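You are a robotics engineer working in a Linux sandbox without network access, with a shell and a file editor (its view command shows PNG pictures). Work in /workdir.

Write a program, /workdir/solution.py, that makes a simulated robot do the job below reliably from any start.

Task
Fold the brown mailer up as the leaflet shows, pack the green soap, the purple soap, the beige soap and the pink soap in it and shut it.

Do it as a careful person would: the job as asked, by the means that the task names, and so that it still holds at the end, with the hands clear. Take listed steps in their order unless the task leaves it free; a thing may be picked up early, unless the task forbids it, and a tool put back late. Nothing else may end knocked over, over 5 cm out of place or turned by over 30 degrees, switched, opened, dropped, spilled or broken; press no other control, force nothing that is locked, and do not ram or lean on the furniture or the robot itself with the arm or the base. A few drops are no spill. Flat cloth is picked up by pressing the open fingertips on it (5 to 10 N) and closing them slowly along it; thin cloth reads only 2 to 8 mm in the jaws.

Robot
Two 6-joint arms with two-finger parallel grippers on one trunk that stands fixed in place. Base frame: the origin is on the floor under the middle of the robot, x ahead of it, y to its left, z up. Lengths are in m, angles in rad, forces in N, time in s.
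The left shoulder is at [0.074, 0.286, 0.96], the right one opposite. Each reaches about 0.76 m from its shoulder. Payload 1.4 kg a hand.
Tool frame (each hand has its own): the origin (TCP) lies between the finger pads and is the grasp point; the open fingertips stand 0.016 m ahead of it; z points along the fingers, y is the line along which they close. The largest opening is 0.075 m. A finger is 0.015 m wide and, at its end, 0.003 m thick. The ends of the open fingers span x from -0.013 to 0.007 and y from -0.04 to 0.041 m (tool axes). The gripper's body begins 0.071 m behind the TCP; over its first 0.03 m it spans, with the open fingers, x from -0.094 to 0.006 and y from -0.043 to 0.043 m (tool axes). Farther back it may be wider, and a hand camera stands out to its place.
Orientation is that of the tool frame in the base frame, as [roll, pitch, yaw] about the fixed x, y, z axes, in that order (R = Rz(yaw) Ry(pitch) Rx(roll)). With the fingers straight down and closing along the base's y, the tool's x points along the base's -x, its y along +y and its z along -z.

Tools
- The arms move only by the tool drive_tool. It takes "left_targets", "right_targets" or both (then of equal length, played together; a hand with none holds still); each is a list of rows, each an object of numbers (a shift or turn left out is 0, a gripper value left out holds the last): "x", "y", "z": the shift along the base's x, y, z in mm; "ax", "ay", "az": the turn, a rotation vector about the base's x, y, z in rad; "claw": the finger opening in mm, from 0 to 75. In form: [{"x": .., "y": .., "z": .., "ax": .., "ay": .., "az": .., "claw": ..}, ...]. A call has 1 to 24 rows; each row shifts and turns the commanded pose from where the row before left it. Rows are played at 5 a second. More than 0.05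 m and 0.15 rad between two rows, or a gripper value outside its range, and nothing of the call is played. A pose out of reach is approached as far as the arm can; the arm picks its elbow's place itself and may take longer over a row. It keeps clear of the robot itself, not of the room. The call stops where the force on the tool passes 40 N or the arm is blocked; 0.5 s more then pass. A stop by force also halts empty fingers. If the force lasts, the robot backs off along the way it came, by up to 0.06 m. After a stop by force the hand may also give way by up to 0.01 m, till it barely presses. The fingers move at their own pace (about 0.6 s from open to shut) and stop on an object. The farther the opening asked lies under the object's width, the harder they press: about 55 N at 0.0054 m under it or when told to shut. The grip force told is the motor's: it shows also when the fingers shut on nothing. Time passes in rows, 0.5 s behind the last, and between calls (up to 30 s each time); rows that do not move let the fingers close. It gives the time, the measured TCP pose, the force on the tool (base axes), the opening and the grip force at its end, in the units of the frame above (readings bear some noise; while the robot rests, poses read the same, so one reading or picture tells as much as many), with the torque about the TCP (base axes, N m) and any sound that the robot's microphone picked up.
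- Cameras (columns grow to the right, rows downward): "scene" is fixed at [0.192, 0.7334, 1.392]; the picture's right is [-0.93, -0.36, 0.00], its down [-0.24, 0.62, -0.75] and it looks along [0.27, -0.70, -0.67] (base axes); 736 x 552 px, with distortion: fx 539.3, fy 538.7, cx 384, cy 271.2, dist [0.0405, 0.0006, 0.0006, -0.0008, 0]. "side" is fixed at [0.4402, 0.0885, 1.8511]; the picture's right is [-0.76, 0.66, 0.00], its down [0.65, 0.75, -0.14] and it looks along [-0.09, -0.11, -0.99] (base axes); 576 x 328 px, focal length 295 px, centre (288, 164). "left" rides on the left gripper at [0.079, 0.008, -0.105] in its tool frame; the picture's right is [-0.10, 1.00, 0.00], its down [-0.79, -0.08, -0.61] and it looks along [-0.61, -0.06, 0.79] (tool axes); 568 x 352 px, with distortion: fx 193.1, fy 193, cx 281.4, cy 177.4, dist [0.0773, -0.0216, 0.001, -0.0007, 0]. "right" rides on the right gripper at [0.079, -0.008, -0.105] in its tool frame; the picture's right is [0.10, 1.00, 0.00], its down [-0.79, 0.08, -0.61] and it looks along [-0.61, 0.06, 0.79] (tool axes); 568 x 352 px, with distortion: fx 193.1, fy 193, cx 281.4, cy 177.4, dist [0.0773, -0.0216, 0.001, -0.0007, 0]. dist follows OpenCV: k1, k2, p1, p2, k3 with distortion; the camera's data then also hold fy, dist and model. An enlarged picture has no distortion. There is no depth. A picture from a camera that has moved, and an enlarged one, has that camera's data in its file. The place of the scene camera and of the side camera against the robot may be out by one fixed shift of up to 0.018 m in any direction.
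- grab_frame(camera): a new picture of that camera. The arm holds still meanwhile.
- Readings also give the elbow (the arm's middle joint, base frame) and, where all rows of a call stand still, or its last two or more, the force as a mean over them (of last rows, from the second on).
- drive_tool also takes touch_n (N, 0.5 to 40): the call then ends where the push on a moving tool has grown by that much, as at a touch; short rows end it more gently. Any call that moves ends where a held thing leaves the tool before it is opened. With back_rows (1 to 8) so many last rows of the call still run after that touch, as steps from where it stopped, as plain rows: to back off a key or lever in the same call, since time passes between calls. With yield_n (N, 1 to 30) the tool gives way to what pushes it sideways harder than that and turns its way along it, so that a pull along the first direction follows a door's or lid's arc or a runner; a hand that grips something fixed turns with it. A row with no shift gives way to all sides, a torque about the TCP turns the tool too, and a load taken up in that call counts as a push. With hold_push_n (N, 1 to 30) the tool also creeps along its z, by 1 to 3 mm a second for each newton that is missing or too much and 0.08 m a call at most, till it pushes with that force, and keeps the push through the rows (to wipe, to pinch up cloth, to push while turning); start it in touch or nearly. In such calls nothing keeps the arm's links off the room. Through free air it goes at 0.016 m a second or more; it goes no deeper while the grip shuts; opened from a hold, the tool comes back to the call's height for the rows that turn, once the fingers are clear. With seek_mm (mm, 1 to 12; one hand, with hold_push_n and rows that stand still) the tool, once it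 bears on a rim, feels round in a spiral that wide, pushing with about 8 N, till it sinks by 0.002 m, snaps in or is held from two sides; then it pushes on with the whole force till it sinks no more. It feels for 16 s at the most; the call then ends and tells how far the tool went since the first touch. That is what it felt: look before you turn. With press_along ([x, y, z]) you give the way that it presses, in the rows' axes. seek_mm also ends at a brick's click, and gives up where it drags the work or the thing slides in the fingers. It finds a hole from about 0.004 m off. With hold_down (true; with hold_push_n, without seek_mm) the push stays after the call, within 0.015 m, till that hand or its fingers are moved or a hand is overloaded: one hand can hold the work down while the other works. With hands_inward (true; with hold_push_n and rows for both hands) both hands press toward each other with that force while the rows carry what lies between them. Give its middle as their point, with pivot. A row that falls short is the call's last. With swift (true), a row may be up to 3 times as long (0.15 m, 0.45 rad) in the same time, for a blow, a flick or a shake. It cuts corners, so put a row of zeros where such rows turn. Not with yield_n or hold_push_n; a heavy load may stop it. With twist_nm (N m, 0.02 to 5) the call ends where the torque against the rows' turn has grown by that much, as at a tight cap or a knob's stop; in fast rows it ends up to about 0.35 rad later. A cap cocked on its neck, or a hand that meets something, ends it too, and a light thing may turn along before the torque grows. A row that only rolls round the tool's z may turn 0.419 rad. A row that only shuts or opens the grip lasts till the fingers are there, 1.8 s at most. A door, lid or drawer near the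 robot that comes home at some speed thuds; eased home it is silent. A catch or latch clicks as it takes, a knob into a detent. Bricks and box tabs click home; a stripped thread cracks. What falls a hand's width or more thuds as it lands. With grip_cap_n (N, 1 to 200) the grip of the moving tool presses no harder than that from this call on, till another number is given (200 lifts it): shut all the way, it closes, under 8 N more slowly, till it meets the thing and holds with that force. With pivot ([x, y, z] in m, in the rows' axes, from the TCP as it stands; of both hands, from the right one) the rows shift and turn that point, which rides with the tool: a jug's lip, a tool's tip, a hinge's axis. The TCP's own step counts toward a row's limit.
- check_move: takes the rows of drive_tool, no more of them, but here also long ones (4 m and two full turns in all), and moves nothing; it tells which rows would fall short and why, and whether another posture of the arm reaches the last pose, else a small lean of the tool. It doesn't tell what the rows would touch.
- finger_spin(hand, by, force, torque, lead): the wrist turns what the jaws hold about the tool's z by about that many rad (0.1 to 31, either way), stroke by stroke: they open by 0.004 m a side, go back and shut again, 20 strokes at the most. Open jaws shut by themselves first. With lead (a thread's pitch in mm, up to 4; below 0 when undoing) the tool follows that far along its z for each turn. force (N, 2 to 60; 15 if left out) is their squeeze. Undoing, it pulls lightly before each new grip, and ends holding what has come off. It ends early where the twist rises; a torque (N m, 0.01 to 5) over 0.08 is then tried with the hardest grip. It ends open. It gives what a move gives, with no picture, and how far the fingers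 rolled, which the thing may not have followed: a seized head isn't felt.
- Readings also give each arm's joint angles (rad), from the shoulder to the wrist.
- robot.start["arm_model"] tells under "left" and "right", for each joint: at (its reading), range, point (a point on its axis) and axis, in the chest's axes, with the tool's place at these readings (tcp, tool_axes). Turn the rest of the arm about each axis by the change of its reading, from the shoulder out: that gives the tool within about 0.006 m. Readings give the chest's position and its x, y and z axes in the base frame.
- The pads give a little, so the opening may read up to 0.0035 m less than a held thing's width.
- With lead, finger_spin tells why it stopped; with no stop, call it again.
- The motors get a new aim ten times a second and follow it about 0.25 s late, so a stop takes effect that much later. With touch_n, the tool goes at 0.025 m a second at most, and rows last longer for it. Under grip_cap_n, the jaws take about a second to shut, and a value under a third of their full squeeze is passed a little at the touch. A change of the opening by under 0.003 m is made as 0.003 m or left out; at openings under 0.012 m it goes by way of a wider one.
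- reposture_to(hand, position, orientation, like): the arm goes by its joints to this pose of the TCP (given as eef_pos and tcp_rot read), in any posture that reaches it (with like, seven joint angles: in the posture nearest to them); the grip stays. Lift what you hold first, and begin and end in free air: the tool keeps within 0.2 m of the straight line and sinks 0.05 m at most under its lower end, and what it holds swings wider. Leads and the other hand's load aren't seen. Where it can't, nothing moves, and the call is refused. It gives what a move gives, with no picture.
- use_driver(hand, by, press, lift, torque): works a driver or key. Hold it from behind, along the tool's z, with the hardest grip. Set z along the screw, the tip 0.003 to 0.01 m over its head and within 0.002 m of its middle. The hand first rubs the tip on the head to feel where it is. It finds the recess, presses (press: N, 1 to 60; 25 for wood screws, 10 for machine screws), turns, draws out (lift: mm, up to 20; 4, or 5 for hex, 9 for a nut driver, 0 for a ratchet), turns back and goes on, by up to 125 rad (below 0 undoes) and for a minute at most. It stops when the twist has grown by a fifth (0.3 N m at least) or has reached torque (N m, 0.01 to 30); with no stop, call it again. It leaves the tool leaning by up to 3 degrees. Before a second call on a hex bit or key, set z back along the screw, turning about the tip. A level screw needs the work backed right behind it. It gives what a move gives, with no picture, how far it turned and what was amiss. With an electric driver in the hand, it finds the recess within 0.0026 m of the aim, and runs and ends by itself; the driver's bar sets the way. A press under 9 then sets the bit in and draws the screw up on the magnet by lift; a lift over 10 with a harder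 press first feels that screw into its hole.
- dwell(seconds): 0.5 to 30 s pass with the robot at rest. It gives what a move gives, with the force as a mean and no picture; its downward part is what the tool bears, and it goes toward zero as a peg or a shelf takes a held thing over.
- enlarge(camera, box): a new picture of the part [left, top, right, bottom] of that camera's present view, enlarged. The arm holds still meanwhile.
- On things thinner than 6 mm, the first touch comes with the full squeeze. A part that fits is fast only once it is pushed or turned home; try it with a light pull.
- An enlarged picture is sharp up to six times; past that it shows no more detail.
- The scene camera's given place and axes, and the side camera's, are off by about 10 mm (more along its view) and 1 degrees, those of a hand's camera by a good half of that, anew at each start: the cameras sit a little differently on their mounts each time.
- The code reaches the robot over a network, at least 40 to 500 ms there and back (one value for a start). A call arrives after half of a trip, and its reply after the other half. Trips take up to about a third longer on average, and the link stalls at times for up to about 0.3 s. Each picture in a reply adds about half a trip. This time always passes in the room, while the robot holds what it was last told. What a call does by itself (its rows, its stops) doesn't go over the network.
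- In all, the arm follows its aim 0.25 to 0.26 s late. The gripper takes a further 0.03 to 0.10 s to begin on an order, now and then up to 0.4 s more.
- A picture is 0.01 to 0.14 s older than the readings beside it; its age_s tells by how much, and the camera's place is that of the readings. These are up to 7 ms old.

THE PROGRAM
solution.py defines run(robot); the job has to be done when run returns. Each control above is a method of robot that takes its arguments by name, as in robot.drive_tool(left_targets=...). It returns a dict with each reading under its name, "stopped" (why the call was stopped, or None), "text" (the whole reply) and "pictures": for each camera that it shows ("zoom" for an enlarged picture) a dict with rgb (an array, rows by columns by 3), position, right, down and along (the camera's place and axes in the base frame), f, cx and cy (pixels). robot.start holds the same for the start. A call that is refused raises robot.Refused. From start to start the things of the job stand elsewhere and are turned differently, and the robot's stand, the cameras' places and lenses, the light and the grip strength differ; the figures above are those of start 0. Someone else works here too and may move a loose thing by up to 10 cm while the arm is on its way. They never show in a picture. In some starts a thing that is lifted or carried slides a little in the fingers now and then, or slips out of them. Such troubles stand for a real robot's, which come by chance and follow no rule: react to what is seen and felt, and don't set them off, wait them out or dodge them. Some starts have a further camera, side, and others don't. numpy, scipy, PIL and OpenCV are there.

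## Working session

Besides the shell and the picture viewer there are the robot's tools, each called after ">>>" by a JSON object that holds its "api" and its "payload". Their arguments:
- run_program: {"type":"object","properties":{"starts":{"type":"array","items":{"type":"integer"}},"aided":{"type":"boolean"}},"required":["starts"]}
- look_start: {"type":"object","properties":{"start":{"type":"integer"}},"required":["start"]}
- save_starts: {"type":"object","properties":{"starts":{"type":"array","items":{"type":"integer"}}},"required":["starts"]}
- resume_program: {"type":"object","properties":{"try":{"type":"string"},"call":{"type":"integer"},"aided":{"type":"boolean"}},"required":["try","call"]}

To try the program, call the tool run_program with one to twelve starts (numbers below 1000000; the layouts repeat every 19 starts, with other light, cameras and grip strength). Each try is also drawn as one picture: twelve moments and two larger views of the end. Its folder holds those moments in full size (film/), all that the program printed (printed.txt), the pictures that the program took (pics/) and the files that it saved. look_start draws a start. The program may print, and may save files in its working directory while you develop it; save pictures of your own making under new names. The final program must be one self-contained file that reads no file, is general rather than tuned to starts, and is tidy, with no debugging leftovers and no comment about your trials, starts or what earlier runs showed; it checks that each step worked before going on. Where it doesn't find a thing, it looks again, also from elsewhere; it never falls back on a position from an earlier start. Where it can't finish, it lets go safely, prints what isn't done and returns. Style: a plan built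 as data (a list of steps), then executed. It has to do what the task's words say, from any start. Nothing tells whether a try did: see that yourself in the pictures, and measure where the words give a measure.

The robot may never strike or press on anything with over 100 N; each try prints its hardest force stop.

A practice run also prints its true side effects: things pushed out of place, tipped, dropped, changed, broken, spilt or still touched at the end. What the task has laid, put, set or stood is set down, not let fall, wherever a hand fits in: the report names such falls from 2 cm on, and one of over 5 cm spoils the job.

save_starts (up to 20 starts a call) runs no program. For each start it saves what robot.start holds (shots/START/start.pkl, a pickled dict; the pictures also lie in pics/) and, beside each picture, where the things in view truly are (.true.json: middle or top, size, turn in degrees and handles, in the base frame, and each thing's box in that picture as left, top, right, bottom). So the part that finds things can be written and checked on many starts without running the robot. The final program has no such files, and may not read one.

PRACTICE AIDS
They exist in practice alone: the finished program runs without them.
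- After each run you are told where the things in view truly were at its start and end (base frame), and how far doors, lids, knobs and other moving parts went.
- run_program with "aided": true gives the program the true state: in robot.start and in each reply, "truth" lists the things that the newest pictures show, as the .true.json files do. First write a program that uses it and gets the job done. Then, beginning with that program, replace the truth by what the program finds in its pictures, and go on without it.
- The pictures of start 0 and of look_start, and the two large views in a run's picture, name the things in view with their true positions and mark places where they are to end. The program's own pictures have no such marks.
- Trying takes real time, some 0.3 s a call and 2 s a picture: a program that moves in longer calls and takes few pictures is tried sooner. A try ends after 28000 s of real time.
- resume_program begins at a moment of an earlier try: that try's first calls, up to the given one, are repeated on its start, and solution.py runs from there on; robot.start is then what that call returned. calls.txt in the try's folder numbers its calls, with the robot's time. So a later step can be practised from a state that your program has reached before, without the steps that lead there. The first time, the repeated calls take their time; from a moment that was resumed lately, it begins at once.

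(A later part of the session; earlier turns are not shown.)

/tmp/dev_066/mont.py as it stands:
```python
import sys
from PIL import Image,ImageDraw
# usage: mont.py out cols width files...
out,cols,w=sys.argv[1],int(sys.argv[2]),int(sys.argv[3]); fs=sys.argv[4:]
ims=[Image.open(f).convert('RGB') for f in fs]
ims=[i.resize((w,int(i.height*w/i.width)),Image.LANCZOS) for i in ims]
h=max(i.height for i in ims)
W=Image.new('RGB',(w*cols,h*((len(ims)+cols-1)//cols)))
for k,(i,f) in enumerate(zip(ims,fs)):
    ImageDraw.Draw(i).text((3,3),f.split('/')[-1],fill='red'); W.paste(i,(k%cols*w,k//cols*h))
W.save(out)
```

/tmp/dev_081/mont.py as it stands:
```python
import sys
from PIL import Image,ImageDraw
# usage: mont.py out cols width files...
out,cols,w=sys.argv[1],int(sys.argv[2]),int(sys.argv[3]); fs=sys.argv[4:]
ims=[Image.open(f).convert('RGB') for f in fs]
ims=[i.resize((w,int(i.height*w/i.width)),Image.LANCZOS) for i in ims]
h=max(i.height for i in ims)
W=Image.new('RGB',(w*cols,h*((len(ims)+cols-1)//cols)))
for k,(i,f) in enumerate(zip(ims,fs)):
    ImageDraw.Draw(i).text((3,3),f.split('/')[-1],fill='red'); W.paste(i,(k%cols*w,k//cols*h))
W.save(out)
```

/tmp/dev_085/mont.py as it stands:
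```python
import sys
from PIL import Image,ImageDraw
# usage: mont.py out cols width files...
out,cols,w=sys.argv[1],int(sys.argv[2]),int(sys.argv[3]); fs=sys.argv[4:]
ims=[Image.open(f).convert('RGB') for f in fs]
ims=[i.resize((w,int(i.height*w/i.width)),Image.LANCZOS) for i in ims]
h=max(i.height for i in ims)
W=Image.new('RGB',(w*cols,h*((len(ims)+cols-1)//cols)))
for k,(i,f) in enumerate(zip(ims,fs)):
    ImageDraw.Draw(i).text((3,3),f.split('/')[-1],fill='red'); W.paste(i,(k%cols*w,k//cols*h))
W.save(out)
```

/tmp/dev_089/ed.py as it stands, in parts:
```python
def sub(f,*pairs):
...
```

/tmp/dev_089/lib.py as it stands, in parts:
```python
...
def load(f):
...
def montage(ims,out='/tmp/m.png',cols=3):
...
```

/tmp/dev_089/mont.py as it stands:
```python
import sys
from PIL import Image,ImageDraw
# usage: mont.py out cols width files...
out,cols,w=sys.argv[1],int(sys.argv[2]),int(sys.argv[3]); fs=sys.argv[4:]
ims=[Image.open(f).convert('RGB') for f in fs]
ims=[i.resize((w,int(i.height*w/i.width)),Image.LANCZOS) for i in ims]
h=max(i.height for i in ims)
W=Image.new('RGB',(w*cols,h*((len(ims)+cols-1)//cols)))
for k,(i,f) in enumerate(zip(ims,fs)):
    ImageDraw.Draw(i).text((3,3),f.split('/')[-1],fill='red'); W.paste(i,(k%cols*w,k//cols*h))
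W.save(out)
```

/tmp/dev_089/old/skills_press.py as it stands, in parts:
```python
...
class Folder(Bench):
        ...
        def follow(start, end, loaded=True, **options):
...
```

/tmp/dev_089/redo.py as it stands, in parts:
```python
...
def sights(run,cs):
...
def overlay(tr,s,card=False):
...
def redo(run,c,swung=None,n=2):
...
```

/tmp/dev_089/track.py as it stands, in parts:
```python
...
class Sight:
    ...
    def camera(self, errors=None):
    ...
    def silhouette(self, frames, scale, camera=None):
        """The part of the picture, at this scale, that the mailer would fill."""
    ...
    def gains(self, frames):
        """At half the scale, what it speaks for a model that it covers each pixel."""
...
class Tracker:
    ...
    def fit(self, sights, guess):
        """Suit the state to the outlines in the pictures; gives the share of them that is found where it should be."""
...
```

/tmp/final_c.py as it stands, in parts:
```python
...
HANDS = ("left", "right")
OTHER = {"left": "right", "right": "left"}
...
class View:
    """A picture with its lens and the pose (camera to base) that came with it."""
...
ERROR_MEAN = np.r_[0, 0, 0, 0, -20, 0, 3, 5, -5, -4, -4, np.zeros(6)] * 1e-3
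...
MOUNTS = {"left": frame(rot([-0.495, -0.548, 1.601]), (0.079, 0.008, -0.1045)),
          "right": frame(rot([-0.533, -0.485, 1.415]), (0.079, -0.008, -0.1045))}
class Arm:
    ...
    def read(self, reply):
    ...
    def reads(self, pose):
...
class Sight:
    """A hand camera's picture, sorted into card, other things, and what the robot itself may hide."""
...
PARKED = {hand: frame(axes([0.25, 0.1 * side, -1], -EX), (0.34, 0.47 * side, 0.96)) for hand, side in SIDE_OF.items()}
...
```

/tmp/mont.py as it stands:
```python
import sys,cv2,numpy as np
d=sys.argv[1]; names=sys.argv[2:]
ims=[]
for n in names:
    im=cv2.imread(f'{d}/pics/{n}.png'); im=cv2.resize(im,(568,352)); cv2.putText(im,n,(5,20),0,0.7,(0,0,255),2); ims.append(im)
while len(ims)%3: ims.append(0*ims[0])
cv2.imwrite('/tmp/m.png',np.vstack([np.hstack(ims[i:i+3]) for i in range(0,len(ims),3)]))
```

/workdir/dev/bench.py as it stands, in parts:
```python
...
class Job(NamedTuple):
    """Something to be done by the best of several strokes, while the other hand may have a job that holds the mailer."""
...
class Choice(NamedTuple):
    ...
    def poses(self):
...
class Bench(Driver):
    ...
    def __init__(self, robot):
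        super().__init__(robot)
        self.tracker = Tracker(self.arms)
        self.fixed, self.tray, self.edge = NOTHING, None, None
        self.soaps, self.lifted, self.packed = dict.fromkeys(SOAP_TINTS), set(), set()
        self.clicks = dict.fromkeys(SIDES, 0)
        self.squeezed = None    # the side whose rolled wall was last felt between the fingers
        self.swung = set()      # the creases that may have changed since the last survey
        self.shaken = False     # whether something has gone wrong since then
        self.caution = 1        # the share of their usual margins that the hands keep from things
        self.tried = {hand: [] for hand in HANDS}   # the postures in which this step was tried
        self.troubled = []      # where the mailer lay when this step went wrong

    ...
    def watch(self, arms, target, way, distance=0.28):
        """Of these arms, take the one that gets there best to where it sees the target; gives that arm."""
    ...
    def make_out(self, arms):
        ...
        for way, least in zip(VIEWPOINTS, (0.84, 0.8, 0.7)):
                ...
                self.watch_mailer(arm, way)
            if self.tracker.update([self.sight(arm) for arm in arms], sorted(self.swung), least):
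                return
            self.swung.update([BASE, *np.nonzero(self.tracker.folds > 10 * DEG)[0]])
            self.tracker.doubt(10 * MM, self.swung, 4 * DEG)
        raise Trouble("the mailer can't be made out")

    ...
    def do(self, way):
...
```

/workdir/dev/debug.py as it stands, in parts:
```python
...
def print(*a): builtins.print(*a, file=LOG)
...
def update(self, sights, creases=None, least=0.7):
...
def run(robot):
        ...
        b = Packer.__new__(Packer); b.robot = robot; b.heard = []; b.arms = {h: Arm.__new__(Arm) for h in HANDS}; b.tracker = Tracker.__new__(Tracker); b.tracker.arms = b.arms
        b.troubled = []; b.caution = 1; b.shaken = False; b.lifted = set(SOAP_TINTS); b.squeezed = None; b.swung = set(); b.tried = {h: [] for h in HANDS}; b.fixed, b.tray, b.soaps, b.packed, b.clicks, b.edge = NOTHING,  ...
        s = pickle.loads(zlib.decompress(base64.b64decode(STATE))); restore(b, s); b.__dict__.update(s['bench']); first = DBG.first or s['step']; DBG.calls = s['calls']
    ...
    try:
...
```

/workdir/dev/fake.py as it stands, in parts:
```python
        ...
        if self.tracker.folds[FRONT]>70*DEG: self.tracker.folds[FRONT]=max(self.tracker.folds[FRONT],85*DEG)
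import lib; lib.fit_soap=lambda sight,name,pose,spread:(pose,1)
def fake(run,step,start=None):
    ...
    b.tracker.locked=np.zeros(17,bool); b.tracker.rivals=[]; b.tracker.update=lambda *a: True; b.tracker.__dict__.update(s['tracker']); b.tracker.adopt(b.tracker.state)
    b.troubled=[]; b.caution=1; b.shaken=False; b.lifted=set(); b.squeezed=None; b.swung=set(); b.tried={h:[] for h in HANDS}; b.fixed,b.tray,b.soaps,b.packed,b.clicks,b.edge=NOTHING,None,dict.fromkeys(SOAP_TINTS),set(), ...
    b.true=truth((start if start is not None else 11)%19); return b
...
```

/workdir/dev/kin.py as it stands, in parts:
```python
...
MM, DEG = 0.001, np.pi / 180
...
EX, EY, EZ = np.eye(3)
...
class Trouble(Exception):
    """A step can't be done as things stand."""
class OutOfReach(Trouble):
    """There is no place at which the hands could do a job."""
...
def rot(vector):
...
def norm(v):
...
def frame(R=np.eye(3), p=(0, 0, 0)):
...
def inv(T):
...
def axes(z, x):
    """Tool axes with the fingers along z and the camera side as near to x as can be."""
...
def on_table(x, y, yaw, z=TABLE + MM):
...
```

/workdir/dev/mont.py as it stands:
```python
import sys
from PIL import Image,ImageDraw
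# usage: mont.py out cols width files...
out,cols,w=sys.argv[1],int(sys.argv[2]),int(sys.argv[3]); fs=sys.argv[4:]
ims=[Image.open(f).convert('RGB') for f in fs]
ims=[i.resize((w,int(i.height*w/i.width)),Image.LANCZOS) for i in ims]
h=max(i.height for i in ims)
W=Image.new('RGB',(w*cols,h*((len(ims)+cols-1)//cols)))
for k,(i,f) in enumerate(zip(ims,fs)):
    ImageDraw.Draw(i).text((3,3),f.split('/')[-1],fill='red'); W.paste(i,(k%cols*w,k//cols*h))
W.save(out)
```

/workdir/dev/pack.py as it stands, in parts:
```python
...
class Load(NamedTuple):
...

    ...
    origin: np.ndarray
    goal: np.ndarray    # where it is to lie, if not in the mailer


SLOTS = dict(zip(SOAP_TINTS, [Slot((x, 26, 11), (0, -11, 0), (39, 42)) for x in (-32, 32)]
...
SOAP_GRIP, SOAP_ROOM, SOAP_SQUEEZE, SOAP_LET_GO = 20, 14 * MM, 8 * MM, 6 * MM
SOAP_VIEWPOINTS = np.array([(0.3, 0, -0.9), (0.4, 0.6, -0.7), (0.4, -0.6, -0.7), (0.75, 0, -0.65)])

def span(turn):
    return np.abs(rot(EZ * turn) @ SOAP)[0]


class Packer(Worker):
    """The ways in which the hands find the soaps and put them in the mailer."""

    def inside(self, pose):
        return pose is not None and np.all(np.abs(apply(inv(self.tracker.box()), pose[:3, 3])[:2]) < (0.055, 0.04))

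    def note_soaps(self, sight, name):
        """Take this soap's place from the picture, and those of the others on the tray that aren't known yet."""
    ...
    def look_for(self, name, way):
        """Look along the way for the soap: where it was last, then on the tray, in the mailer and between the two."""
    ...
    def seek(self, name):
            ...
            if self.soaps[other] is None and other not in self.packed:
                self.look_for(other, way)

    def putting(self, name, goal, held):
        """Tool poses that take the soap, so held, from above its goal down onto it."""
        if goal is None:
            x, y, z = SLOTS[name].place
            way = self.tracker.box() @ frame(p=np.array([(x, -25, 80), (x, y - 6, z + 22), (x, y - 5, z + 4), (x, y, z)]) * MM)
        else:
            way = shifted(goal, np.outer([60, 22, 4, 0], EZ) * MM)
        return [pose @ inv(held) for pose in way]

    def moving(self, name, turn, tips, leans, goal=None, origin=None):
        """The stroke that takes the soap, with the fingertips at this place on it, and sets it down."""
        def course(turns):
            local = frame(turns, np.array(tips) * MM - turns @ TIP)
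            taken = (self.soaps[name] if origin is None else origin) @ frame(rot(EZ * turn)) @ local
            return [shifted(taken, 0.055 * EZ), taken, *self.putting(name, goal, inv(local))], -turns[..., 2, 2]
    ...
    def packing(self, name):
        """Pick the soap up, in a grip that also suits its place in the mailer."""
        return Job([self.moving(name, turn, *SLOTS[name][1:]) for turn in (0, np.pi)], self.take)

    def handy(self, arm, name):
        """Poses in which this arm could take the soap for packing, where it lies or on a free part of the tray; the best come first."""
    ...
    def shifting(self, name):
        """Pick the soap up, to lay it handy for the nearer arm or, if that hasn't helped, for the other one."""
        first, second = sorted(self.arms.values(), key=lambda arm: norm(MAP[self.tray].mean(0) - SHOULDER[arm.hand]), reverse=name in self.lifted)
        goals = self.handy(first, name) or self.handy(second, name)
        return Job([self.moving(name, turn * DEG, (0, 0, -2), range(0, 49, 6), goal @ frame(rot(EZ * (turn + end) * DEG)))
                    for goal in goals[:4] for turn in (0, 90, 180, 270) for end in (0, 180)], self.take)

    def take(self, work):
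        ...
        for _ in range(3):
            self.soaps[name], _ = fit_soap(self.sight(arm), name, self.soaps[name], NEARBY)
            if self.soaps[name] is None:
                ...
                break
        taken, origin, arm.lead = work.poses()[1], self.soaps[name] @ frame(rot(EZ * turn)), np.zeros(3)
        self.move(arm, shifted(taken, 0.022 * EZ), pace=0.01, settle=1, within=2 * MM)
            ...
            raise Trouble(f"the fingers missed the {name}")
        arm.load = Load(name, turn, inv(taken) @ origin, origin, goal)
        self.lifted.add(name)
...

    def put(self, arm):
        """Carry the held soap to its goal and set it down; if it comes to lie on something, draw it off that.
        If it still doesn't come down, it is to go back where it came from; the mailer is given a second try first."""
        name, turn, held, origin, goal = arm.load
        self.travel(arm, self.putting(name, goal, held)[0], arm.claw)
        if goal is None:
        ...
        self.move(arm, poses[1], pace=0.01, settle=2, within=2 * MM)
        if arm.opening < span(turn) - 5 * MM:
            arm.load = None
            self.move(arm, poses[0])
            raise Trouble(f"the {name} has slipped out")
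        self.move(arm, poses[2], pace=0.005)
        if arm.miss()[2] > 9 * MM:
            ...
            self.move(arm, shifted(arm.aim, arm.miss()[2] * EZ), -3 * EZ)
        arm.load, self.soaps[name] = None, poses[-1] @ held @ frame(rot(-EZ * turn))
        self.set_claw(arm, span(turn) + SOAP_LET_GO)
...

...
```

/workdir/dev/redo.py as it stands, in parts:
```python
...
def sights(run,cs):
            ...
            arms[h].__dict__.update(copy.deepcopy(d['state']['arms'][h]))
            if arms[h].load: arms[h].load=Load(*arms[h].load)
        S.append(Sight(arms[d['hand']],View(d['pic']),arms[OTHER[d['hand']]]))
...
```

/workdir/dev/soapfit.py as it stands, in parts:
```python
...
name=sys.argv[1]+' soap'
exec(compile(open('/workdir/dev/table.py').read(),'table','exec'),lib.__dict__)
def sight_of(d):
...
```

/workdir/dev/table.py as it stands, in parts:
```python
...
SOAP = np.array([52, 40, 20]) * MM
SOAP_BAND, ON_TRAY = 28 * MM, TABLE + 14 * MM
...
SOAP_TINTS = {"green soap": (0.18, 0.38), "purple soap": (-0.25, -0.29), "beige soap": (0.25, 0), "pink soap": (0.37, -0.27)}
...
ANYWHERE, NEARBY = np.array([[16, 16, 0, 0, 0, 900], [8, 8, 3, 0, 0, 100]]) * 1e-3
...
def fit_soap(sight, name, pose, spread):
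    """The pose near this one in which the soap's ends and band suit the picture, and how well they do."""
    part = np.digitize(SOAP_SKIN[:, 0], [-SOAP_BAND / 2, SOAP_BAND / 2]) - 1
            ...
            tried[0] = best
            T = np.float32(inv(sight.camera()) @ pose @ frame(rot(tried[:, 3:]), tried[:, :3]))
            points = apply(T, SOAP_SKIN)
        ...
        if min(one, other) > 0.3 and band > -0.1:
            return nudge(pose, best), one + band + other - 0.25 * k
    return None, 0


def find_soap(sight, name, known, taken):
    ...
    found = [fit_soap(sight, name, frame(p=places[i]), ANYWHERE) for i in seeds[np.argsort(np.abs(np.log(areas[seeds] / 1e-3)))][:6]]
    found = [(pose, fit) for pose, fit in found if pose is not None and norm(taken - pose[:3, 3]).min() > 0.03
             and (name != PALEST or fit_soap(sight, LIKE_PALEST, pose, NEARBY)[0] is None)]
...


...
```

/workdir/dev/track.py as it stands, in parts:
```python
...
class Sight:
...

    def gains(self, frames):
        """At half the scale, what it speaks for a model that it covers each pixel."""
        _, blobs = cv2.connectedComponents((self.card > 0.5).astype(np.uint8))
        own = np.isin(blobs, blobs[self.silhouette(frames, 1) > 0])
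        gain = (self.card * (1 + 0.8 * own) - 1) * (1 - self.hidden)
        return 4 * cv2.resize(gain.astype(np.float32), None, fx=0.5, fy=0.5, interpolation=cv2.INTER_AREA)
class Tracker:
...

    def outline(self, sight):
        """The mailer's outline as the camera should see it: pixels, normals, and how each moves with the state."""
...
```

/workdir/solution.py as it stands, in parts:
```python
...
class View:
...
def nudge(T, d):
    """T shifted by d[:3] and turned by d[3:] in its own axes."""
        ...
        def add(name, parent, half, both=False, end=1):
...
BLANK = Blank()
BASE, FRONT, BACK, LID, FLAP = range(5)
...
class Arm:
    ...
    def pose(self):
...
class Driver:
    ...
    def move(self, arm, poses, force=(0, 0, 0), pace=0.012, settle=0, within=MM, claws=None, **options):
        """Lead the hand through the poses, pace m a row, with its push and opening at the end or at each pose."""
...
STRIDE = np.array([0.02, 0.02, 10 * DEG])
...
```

View /tmp/m.png

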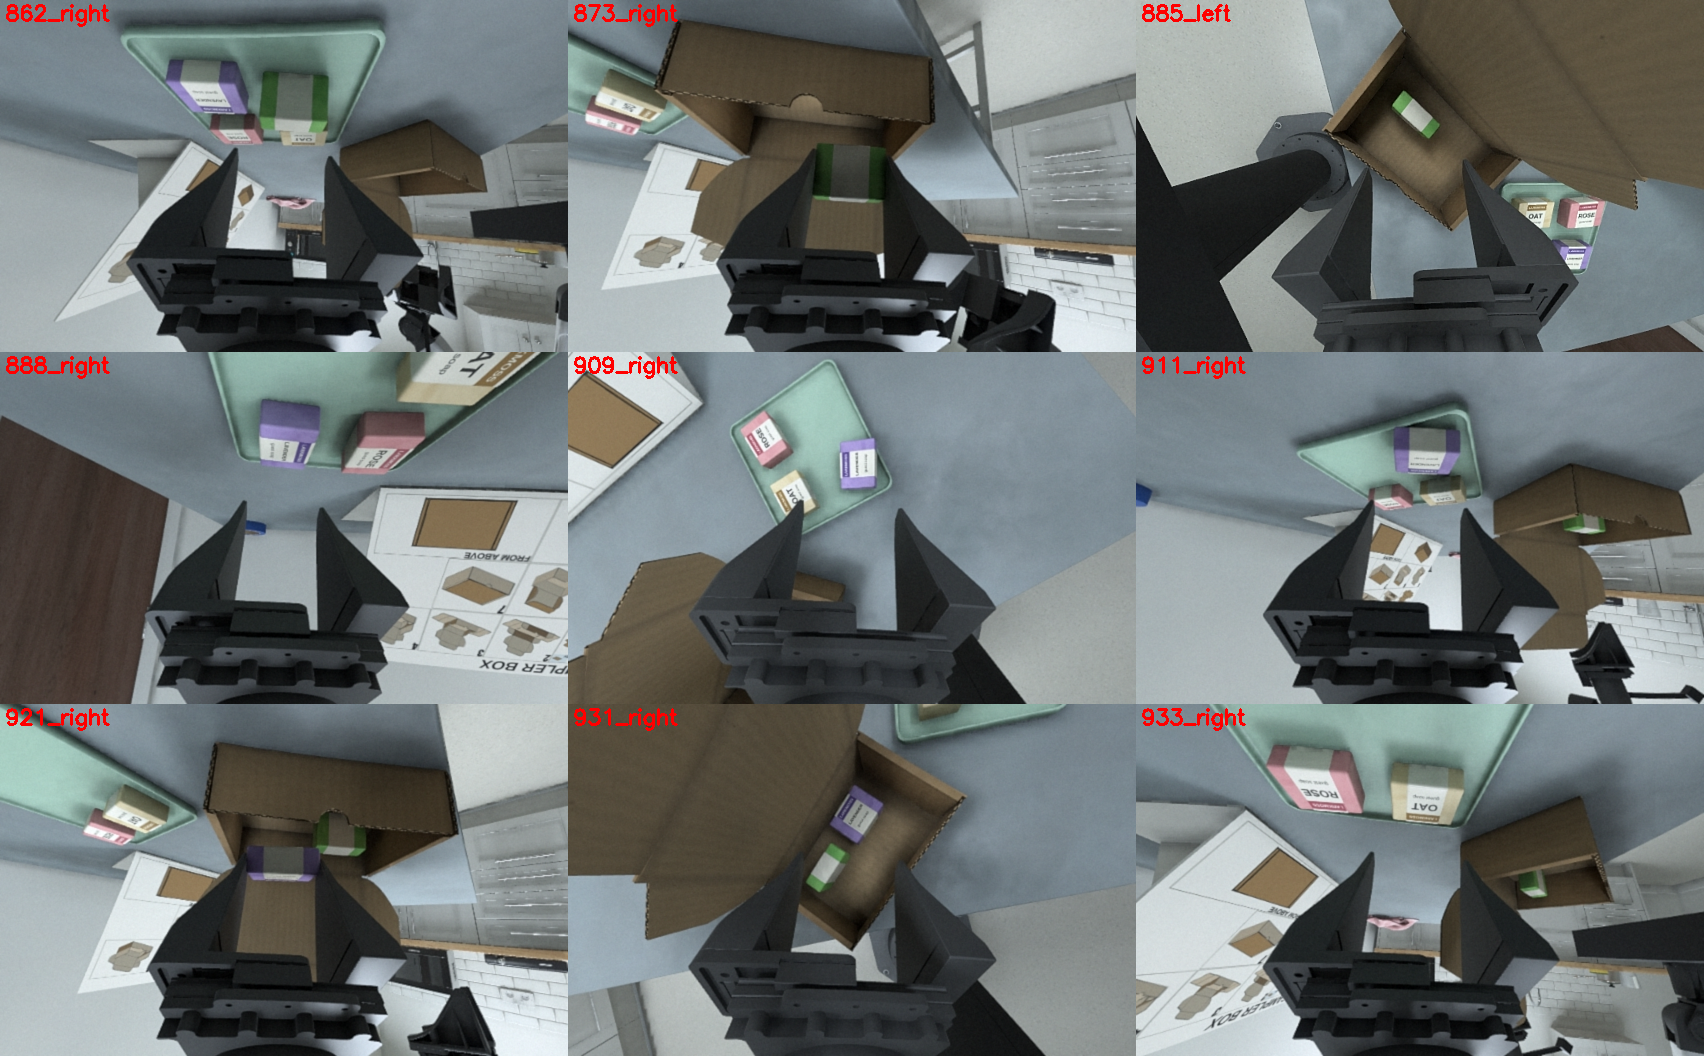

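```bash
cd /workdir && python3 /tmp/mont.py runs/093_start170 798_right 800_right 804_right 820_left 821_right 825_right 835_left 836_right 838_right 842_right 859_left 860_right; sed -n 740,815p runs/093_start170/calls.txt | awk '{printf "%s@%d:%s ", $1,$2,substr($4,1,1)}'
```

```text
740@1450:g 741@1456:d 742@1461:d 743@1463:d 744@1463:g 745@1464:d 746@1465:d 747@1467:d 748@1468:d 749@1469:d 750@1471:d 751@1473:d 752@1474:d 753@1476:d 754@1477:r 755@1478:r 756@1479:d 757@1481:d 758@1485:d 759@1485:g 760@1486:g 761@1490:d 762@1496:d 763@1497:d 764@1497:g 765@1499:d 766@1500:d 767@1502:d 768@1503:d 769@1504:d 770@1507:d 771@1513:d 772@1514:d 773@1518:d 774@1518:g 775@1519:g 776@1522:d 777@1522:g 778@1528:d 779@1534:d 780@1537:d 781@1537:g 782@1538:d 783@1539:d 784@1541:d 785@1543:d 786@1544:d 787@1545:d 788@1548:d 789@1549:d 790@1550:d 791@1551:d 792@1553:d 793@1554:d 794@1560:d 795@1563:d 796@1568:d 797@1568:g 798@1568:g 799@1575:d 800@1575:g 801@1576:d 802@1577:d 803@1579:d 804@1580:d 805@1582:d 806@1583:d 807@1585:d 808@1586:d 809@1589:d 810@1592:d 811@1592:g 812@1594:d 813@1595:d 814@1597:d 815@1598:d 
```

View /tmp/m.png

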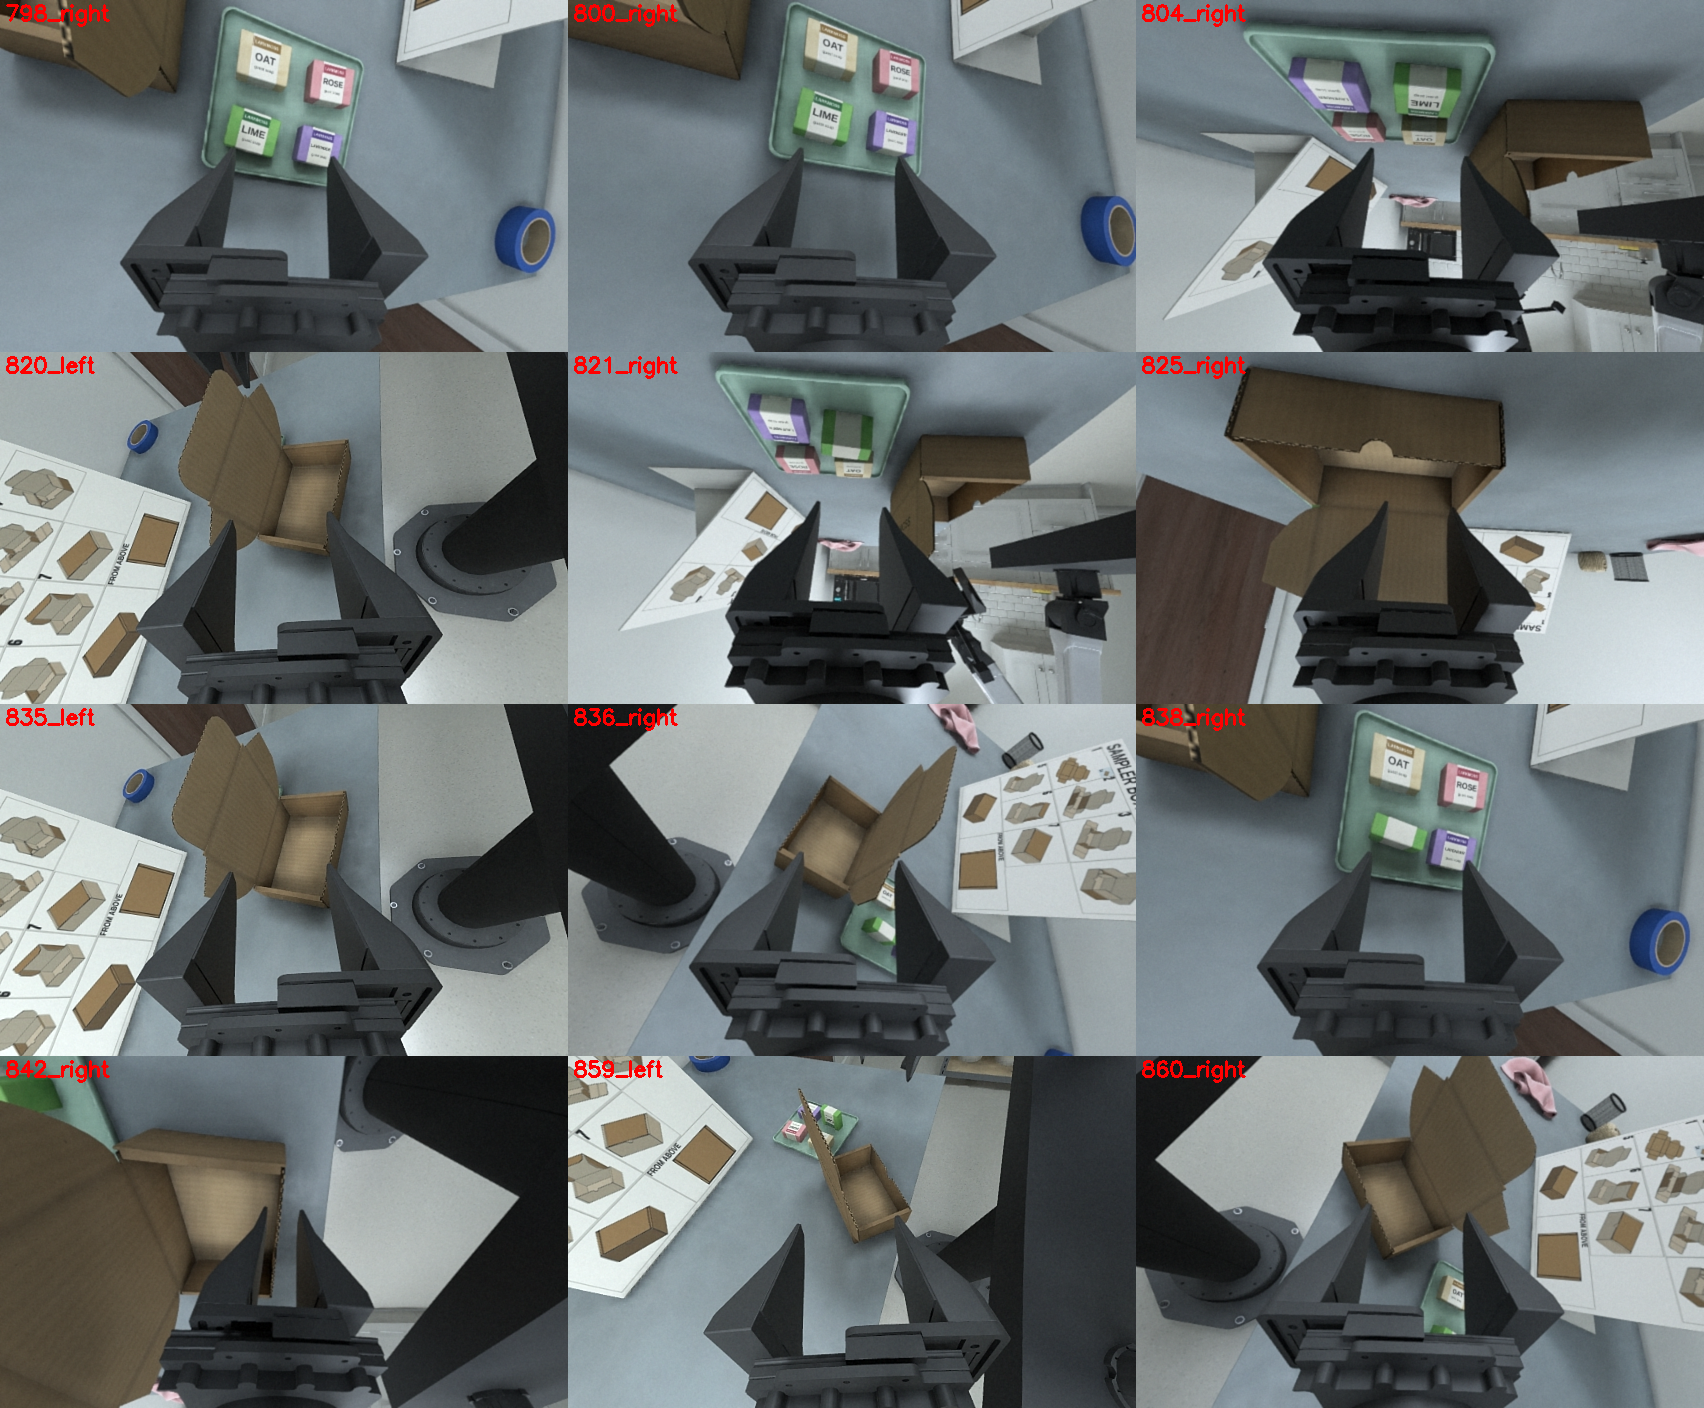

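```bash
cd /workdir && cp -r dev /tmp/dev_c && cat dev/ed.py && grep -n "def \|^[A-Z_, ]* =" dev/kin.py && cat dev/e4.py && ls -d runs/0[89]* | tr '\n' ' ' && ls runs/088_start*/ | head -30
```

```text
def sub(f,*pairs):
    f='/workdir/dev/'+f; s=open(f).read()
    for a,b in zip(pairs[::2],pairs[1::2]):
        assert a in s,(f,a)
        s=s.replace(a,b)
    open(f,'w').write(s)
def between(f,a,b,new):
    f='/workdir/dev/'+f; s=open(f).read(); i=s.index(a); j=s.index(b,i+1) if b else len(s)
    open(f,'w').write(s[:i]+new+s[j:])
21:MM, DEG = 0.001, np.pi / 180
22:TABLE = 0.74
23:HANDS = ("left", "right")
24:OTHER = {"left": "right", "right": "left"}
25:EX, EY, EZ = np.eye(3)
26:NOTHING = np.array([[0, 0, -9.0]])
39:def rot(vector):
43:def rotvec(matrix):
47:def norm(v):
51:def unit(v):
56:def frame(R=np.eye(3), p=(0, 0, 0)):
58:    T = np.zeros(np.broadcast_shapes(R.shape[:-2], p.shape[:-1]) + (4, 4))
63:def turned(R, v):
67:def inv(T):
72:def apply(T, points):
79:def about(point, axis, angle):
81:    R = rot(np.asarray(axis, float) * angle)
85:def backed(poses, distance):
89:def shifted(T, d):
93:def blend(A, B, t):
97:def axes(z, x):
104:def on_table(x, y, yaw, z=TABLE + MM):
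110:SHOULDER = {"left": np.array([0.06, 0.3, 0.96]), "right": np.array([0.06, -0.3, 0.96])}
111:UPPER, FORE, FORE_BEND = 0.264, np.hypot(0.245, 0.06), np.arctan2(0.06, 0.245)
112:LIMITS = np.array([[-2.58, 2.58], [-1.536, 2.059], [0.035, 3.054], [-1.536, 1.536], [-1.536, 1.536], [-2.059, 2.059]])
113:TIP = np.array([0, 0, 0.016])
116:def joints(hand, T):
134:def leeway(q):
139:def chain(hand, q):
144:    def way(angle):
154:    T = frame(np.stack([x, y, z], -1), p5 + 0.044 * x + 0.1663 * z)
158:def torques(hand, q, force):
164:def weight(hand, q):
BENCH=Folder
NO_SURVEY=('explore',)
def explore(b):
    b.calibrate()
    for x,z,tilt in ((0.47,0.98,28),(0.3,1.0,0)):
        for arm in b.arms.values():
            b.move(arm,frame(rot(-EY*tilt*DEG)@axes(-EZ,-EX),(x,0.2*SIDE_OF[arm.hand],z)),pace=0.03,claws=0.07)
        for arm in b.arms.values(): b.shoot(arm)
    pickle.dump(b.call('grab_frame',camera='scene')['pictures']['scene'],open('scene.pkl','wb'))
    so=[DBG.truth[n+' soap'] for n in ('green','purple','beige','pink')]
    mid=np.mean([s['centre'] for s in so],0); arm=b.arms['right']
    b.tracker.place[:]=2,2,0
    b.move(b.arms['left'],PARKED['left'],pace=0.03)
    b.watch(arm,mid,np.array([0.25,0,-0.9]),0.24); b.shoot(arm)
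    for s,lean,lift in ((so[0],30,0),(so[2],42,1)):
        best=None
        for flip in (0,np.pi):
            R=rot(EZ*(s['yaw']*DEG+flip)); turn=R@rot(EX*lean*DEG)@axes(-EZ,-EY); P=frame(turn,np.array(s['centre'])-0.004*EZ-turn@TIP)
            q=arm.solve(P); 
            if best is None or leeway(q)>best[0]: best=(leeway(q),P)
        P=best[1]; print('leeway',best[0])
        if best[0]<0.05: continue
        b.travel(arm,shifted(P,0.1*EZ),0.066); b.move(arm,shifted(P,0.055*EZ),settle=1); b.shoot(arm); b.move(arm,shifted(P,0.1*EZ))
STEPS=[(explore,)]
runs/080_start13 runs/081_start0 runs/081_start1 runs/081_start10 runs/081_start11 runs/081_start13 runs/081_start16 runs/081_start2 runs/081_start5 runs/082_start19 runs/082_start20 runs/082_start21 runs/082_start22 runs/082_start23 runs/082_start24 runs/082_start27 runs/082_start28 runs/082_start29 runs/082_start31 runs/083_start23 runs/084_start23 runs/085_start25 runs/085_start26 runs/085_start30 runs/085_start32 runs/085_start33 runs/085_start34 runs/085_start37 runs/085_start39 runs/085_start41 runs/085_start42 runs/085_start47 runs/085_start48 runs/086_start33 runs/087_start39 runs/088_start26 runs/088_start41 runs/089_start38 runs/089_start40 runs/089_start43 runs/089_start44 runs/089_start45 runs/089_start46 runs/089_start51 runs/089_start52 runs/089_start53 runs/089_start56 runs/089_start58 runs/089_start60 runs/090_start51 runs/091_start114 runs/091_start115 runs/091_start116 runs/091_start117 runs/091_start118 runs/091_start120 runs/091_start121 runs/091_start127 runs/091_start128 runs/091_start129 runs/091_start131 runs/091_start132 runs/092_start138 runs/092_start139 runs/092_start140 runs/092_start141 runs/092_start142 runs/092_start143 runs/092_start144 runs/092_start145 runs/092_start146 runs/092_start147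 runs/092_start149 runs/092_start150 runs/093_start152 runs/093_start153 runs/093_start154 runs/093_start155 runs/093_start156 runs/093_start158 runs/093_start160 runs/093_start162 runs/093_start164 runs/093_start165 runs/093_start167 runs/093_start170 runs/088_start26/:
c0005_left.pkl
c0007_left.pkl
c0009_left.pkl
c0012_right.pkl
c0014_right.pkl
c0016_right.pkl
c0019_left.pkl
c0020_right.pkl
c0022_right.pkl
c0025_left.pkl
c0026_right.pkl
calls.txt
film
film.png
log.txt
pics
printed.txt
solution.py
state00.pkl
state01.pkl

runs/088_start41/:
c0005_left.pkl
c0007_left.pkl
c0009_left.pkl
c0012_right.pkl
c0014_right.pkl
c0016_right.pkl
c0019_left.pkl
```

```bash
cd /workdir && sed -n 1,108p dev/kin.py && cat > /tmp/edit1.py <<'EOF'
import sys; sys.path.insert(0,'/workdir/dev')
from ed import *
sub('kin.py','''def blend(A, B, t):''','''def shoved(T, d):
    """T shifted by d[:3] and turned by d[3:] about its own origin, in the base's axes."""
    return frame(rot(d[..., 3:]) @ T[:3, :3], T[:3, 3] + d[..., :3])


def blend(A, B, t):''')
sub('track.py',
'''    def gains(self, frames):
        """At half the scale, what it speaks for a model that it covers each pixel."""
        _, blobs = cv2.connectedComponents((self.card > 0.5).astype(np.uint8))
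        own = np.isin(blobs, blobs[self.silhouette(frames, 1) > 0])
''','''    def gains(self, frames=None):
        """At half the scale, what it speaks for a model that it covers each pixel; card that is joined to these panels counts most."""
        _, blobs = cv2.connectedComponents((self.card > 0.5).astype(np.uint8))
        own = frames is None or np.isin(blobs, blobs[self.silhouette(frames, 1) > 0])
''',
'''    def outline(self, sight):''','''    def follow(self, sights):
        """Search far and wide for the mailer in its present shape; tells whether it has turned up elsewhere, and is now taken to be there."""
        seen = [(sight, sight.camera(), sight.gains()) for sight in sights]

        def covered(place):
            frames = BLANK.frames(on_table(*place), self.folds)
            return sum(gain[sight.silhouette(frames, 0.5, camera) > 0].sum() for sight, camera, gain in seen)
        best = self.place
        for steps, stride in (((6, 6, 2), (0.03, 0.03, 20 * DEG)), ((2, 2, 2), (0.01, 0.01, 7 * DEG))):
            best = max(best + (np.argwhere(np.ones(2 * np.array(steps) + 1)) - steps) * stride, key=covered)
        moved = norm((best - self.place)[:2]) > 0.04 and covered(best) > 2 * max(covered(self.place), 750)
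        if moved:
            self.place[:] = best
        return moved

    def outline(self, sight):''')
sub('bench.py',
'''            if self.tracker.update([self.sight(arm) for arm in arms], sorted(self.swung), least):
                return
            self.swung.update([BASE, *np.nonzero(self.tracker.folds > 10 * DEG)[0]])
''','''            sights = [self.sight(arm) for arm in arms]
            if self.tracker.update(sights, sorted(self.swung), least):
                return
            if not self.tracker.follow(sights):
                self.swung.update([BASE, *np.nonzero(self.tracker.folds > 10 * DEG)[0]])
''',
'''self.soaps, self.lifted, self.packed = dict.fromkeys(SOAP_TINTS), set(), set()''',
'''self.soaps, self.lifted, self.fallen, self.packed = dict.fromkeys(SOAP_TINTS), set(), set(), set()''')
sub('table.py',
'''    """The pose near this one in which the soap's ends and band suit the picture, and how well they do."""''',
'''    """The pose near this one in which the soap's ends and band suit the picture, how well they do, and how much the ends explain."""''',
'''pose @ frame(rot(tried[:, 3:]), tried[:, :3]))''','''shoved(pose, tried))''',
'''            return nudge(pose, best), one + band + other - 0.25 * k
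    return None, 0
''','''            return shoved(pose, best), one + band + other - 0.25 * k, suits[i, part != 0].sum()
    return None, 0, 0
''',
'''for pose, fit in found if''','''for pose, fit, _ in found if''')
sub('pack.py',
'''    goal: np.ndarray    # where it is to lie, if not in the mailer
''','''    goal: np.ndarray    # where it is to lie, if not in the mailer
    mailer: np.ndarray  # the mailer's place, for which this grip was chosen
''',
'''SOAP_VIEWPOINTS = ''','''# A soap on its long edge, and one that leans so little that it will settle flat, from the pose in which it lies.
ON_EDGE, LEANING = frame(rot(-EX * 90 * DEG), 10 * MM * EZ), frame(rot(-EX * 24 * DEG), 5 * MM * EZ)
SOAP_VIEWPOINTS = ''',
'''    return np.abs(rot(EZ * turn) @ SOAP)[0]
''','''    return np.abs(rot(EZ * turn) @ SOAP)[0]


def spun(pose, turn):
    return shoved(pose, np.r_[0, 0, 0, EZ * turn])


def stands(pose):
    return pose[2, 2] < 0.5
''',
'''                self.look_for(other, way)
''','''                self.look_for(other, way)
        if name in self.fallen - self.packed:
            self.examine(name)

    def examine(self, name):
        """A soap that has fallen may stand on its long edge; that shows from above, looking along it."""
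        (x, y, _), along = self.soaps[name][:3, 3], self.soaps[name][:3, 0]
        flat = frame(axes(EZ, along), (x, y, ON_TRAY))
        sight = self.sight(self.watch(list(self.arms.values()), flat[:3, 3], 0.3 * np.sign(along[0]) * along - EZ, 0.24))
        self.soaps[name] = max((fit_soap(sight, name, pose, NEARBY) for pose in (flat, flat @ ON_EDGE)), key=lambda fit: fit[2])[0]
''',
'''taken = (self.soaps[name] if origin is None else origin) @ frame(rot(EZ * turn)) @ local''',
'''taken = spun(self.soaps[name] if origin is None else origin, turn) @ local''',
'''        """Pick the soap up, to lay it handy for the nearer arm or, if that hasn't helped, for the other one."""''',
'''        """Pick the soap up, to lay it flat and handy for the nearer arm or, if that hasn't helped, for the other one."""''',
'''        return Job([self.moving(name, turn * DEG, (0, 0, -2), range(0, 49, 6), goal @ frame(rot(EZ * (turn + end) * DEG)))
                    for goal in goals[:4] for turn in (0, 90, 180, 270) for end in (0, 180)], self.take)
''','''        turns, tips, leans, laid = (((0, 180), (0, -6, 0), range(54, 73, 6), LEANING) if stands(self.soaps[name])
                                    else ((0, 90, 180, 270), (0, 0, -2), range(0, 49, 6), np.eye(4)))
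        return Job([self.moving(name, turn * DEG, tips, leans, spun(goal, (turn + end) * DEG) @ laid)
                    for goal in goals[:4] for turn in turns for end in (0, 180)], self.take)
''',
'''self.soaps[name], _ = fit_soap(self.sight(arm), name, self.soaps[name], NEARBY)''','''self.soaps[name] = fit_soap(self.sight(arm), name, self.soaps[name], NEARBY)[0]''',
'''self.soaps[name] @ frame(rot(EZ * turn)), np.zeros(3)''','''spun(self.soaps[name], turn), np.zeros(3)''',
'''inv(taken) @ origin, origin, goal)''','''inv(taken) @ origin, origin, goal, self.tracker.place.copy())''',
'''    def put(self, arm):''','''    def check_grip(self, arm, way_out):
        name, turn, *_ = arm.load
        if arm.opening < span(turn) - 5 * MM:
            arm.load = None
            self.fallen.add(name)
            self.move(arm, way_out)
            raise Trouble(f"the {name} has slipped out")

    def put(self, arm):''',
'''        If it still doesn't come down, it is to go back where it came from; the mailer is given a second try first."""
        name, turn, held, origin, goal = arm.load
''','''        It goes back where it came from if the mailer has been moved, or if it still doesn't come down at a second try."""
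        self.check_grip(arm, arm.aim)
        name, turn, held, origin, goal, mailer = arm.load
        if goal is None and norm((self.tracker.place - mailer) / STRIDE) > 1.5:
            goal = origin
''',
'''        if arm.opening < span(turn) - 5 * MM:
            arm.load = None
            self.move(arm, poses[0])
            raise Trouble(f"the {name} has slipped out")
        self.move(arm, poses[2]''','''        self.check_grip(arm, poses[0])
        self.move(arm, poses[2]''',
'''poses[-1] @ held @ frame(rot(-EZ * turn))''','''spun(poses[-1] @ held, -turn)''',
'''        """Pick the soap up, in a grip that also suits its place in the mailer."""
''','''        """Pick the soap up, in a grip that also suits its place in the mailer."""
        if stands(self.soaps[name]):
            raise OutOfReach(f"the {name} stands on edge")
''')
EOF
python3 /tmp/edit1.py && grep -n "class OutOfReach" -A3 dev/*.py && sed -i 's/b.lifted=set();/b.lifted=set(); b.fallen=set();/; s/lambda sight,name,pose,spread:(pose,1)/lambda sight,name,pose,spread:(pose,1,pose[2,2])/' dev/fake.py && sed -i 's/b.lifted = set(SOAP_TINTS);/b.lifted = set(SOAP_TINTS); b.fallen = set();/' dev/debug.py && sed -i 's/if arms\[h\].load: arms\[h\].load=Load(\*arms\[h\].load)/if arms[h].load: arms[h].load=Load(*(arms[h].load+(None,))[:6])/' dev/redo.py; ls dev/*.sh; cat dev/dryall.sh; tail -3 runs/090_start51/solution.py | cut -c1-200; nproc
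```

```text
"""Folds a mailer up from its flat blank, packs four soaps in it and shuts it.

PLAN, at the end, lists the steps. Each one is tried until the hands' cameras show it done. A model of the blank is fitted
to their pictures, together with the errors of the soft arms; hands, postures and ways are chosen by that model.
"""

import contextlib
import functools
import itertools
import re
from typing import Callable, NamedTuple

import cv2
import numpy as np
from scipy import ndimage
from scipy.optimize import least_squares
from scipy.sparse.csgraph import dijkstra
from scipy.spatial import ConvexHull, cKDTree
from scipy.spatial.transform import Rotation as Rot

MM, DEG = 0.001, np.pi / 180
TABLE = 0.74
HANDS = ("left", "right")
OTHER = {"left": "right", "right": "left"}
EX, EY, EZ = np.eye(3)
NOTHING = np.array([[0, 0, -9.0]])


class Trouble(Exception):
    """A step can't be done as things stand."""


class OutOfReach(Trouble):
    """There is no place at which the hands could do a job."""


# ---------------------------------------------------------------- geometry

def rot(vector):
    return Rot.from_rotvec(vector).as_matrix()


def rotvec(matrix):
    return Rot.from_matrix(matrix).as_rotvec()


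def norm(v):
    return np.linalg.norm(v, axis=-1)


def unit(v):
    v = np.asarray(v, float)
    return v / np.maximum(norm(v), 1e-12)[..., None]


def frame(R=np.eye(3), p=(0, 0, 0)):
    R, p = np.asarray(R), np.asarray(p)
    T = np.zeros(np.broadcast_shapes(R.shape[:-2], p.shape[:-1]) + (4, 4))
    T[..., :3, :3], T[..., :3, 3], T[..., 3, 3] = R, p, 1
    return T


def turned(R, v):
    return (R @ np.asarray(v, float)[..., None])[..., 0]


def inv(T):
    back = np.swapaxes(T[..., :3, :3], -1, -2)
    return frame(back, -turned(back, T[..., :3, 3]))


def apply(T, points):
    """The points (one, or rows of them) moved by each of the motions T."""
    points = np.asarray(points, T.dtype)
    shift = T[..., :3, 3] if points.ndim == 1 else T[..., None, :3, 3]
    return points @ np.swapaxes(T[..., :3, :3], -1, -2) + shift


def about(point, axis, angle):
    """The motion that turns by angle about the line through point along axis."""
    R = rot(np.asarray(axis, float) * angle)
    return frame(R, point - R @ point)


def backed(poses, distance):
    return shifted(poses, -distance * poses[..., :3, 2])


def shifted(T, d):
    return frame(T[..., :3, :3], T[..., :3, 3] + d)


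def blend(A, B, t):
    return frame(rot(t * rotvec(B[:3, :3] @ A[:3, :3].T)) @ A[:3, :3], A[:3, 3] + t * (B[:3, 3] - A[:3, 3]))


def axes(z, x):
    """Tool axes with the fingers along z and the camera side as near to x as can be."""
    z = unit(z)
    x = unit(np.asarray(x, float) - np.dot(x, z) * z)
    return np.column_stack([x, np.cross(z, x), z])


def on_table(x, y, yaw, z=TABLE + MM):
    return frame(rot(EZ * yaw), (x, y, z))


# ---------------------------------------------------------------- the arms
dev/kin.py:33:class OutOfReach(Trouble):
dev/kin.py-34-    """There is no place at which the hands could do a job."""
dev/kin.py-35-
dev/kin.py-36-
dev/dryall.sh
dev/last.sh
dev/mk.sh
dev/step.sh
#!/bin/bash
cd /workdir; export OMP_NUM_THREADS=1 OPENBLAS_NUM_THREADS=1; rm -f /tmp/dry_*.txt
echo "$@" | tr ' ' '\n' | xargs -P2 -I{} sh -c 'timeout 900 python3 dev/dry.py {} > /tmp/dry_{}.txt 2>&1'
for s in "$@"; do cat /tmp/dry_$s.txt; done
DBG.stop=13; DBG.notes=1; DBG.probes=0

STATES={1010.9: 'eJzsvXk41d3aB26IZspQKUVoTmVIk9bXEEkSQiVkJmSep8wkZJ4yT5kzRYbWNpRMyRCZM1W2ijRIiX7O83Rv7/U657zn97uu33W9f7z+ON+e++nZZ+97WWvd92e4t+uK8F051FT/+HEO2+u/QtPipmXYX38y1tWz+vtPBpomOmEGtP70uhYWpha
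2
```

```bash
cd /workdir && cat > /tmp/edit2.py <<'EOF'
import sys; sys.path.insert(0,'/workdir/dev')
from ed import *
sub('pack.py',
'''        """Pick the soap up, in a grip that also suits its place in the mailer."""
        if stands(self.soaps[name]):
            raise OutOfReach(f"the {name} stands on edge")
        return Job(''','''        """Pick the soap up, if it lies flat, in a grip that also suits its place in the mailer."""
        return None if stands(self.soaps[name]) else Job(''')
EOF
python3 /tmp/edit2.py
cat > /tmp/pseudo.py <<'EOF'
exec(open('/workdir/dev/redo.py').read())
tr0,S0,d0=sights('088_start26',[19,20])
def pseudo(run,name,opening=0.07,tint=None):
    hand=name.split('_')[1]; pic=json.load(open(f'/workdir/runs/{run}/pics/{name}.json')); pic['rgb']=np.array(Image.open(f'/workdir/runs/{run}/pics/{name}.png').convert('RGB'))
    v=View(pic); a=copy.deepcopy(tr0.arms[hand]); o=copy.deepcopy(tr0.arms[OTHER[hand]])
    a.errors=ERROR_MEAN.copy(); a.mount=MOUNTS[hand]; a.reads(v.pose@inv(a.told_mount)); a.order=a.q; a.opening=opening; a.card_tint=tint; a.load=None
    o.reads(PARKED[o.hand]); o.order=o.q
    return Sight(a,v,o)
def tint_of(run,hand):
    f=sorted(glob.glob(f'/workdir/runs/{run}/pics/*_{hand}.png'),key=lambda f:int(f.split('/')[-1].split('_')[0]))[4]
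    return pseudo(run,f.split('/')[-1][:-4]).card_tint
EOF
cat > /tmp/t1.py <<'EOF'
exec(open('/tmp/pseudo.py').read())
run='093_start167'; T={h:tint_of(run,h) for h in HANDS}; print(T)
tr=tr0; tr.folds[:]=0
for n,a in zip(BLANK.names,range(17)):
    tr.folds[a]=DEG*(0 if n in('base','tuck flap') or 'wing' in n else 12 if n=='lid' else 90)
tr.place[:]=0.43,0.05,-95*DEG
S=[pseudo(run,n,tint=T[n.split('_')[1]]) for n in ('861_left','862_right')]
print(tr.follow(S),tr.place); 
tr.place[:]=0.7,0.5,-95*DEG; tr.place[:]=0.55,0.15,-95*DEG; print(tr.follow(S),tr.place*[1,1,1/DEG]*[1e3,1e3,1]); old=tr.place.copy()
ims=[overlay(tr,s) for s in S]
for names in (['878_right'],['882_left','883_right'],['884_left','885_right'],['887_left','888_right']):
    tr.place[:]=old; S=[pseudo(run,n,tint=T[n.split('_')[1]],opening=0.07 if 'left' in n else 0.052) for n in names]
    t0=time.time(); print(names,tr.follow(S),tr.place*[1e3,1e3,1/DEG],time.time()-t0); ims.append(overlay(tr,S[0]))
montage(ims)
EOF
OMP_NUM_THREADS=1 python3 /tmp/t1.py
```

```text
{'left': array([0.5, 0.1], dtype=float32), 'right': array([0.5, 0.1], dtype=float32)}
False [ 0.4  0.1 -1.7]
True [480.  50. -95.]
['878_right'] True [500. 210. -75.] 0.25612425804138184
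['882_left', '883_right'] True [510. 220. -88.] 0.43758487701416016
['884_left', '885_right'] True [510. 220. -88.] 0.4322950839996338
['887_left', '888_right'] True [530. 210. -81.] 0.43465638160705566
```

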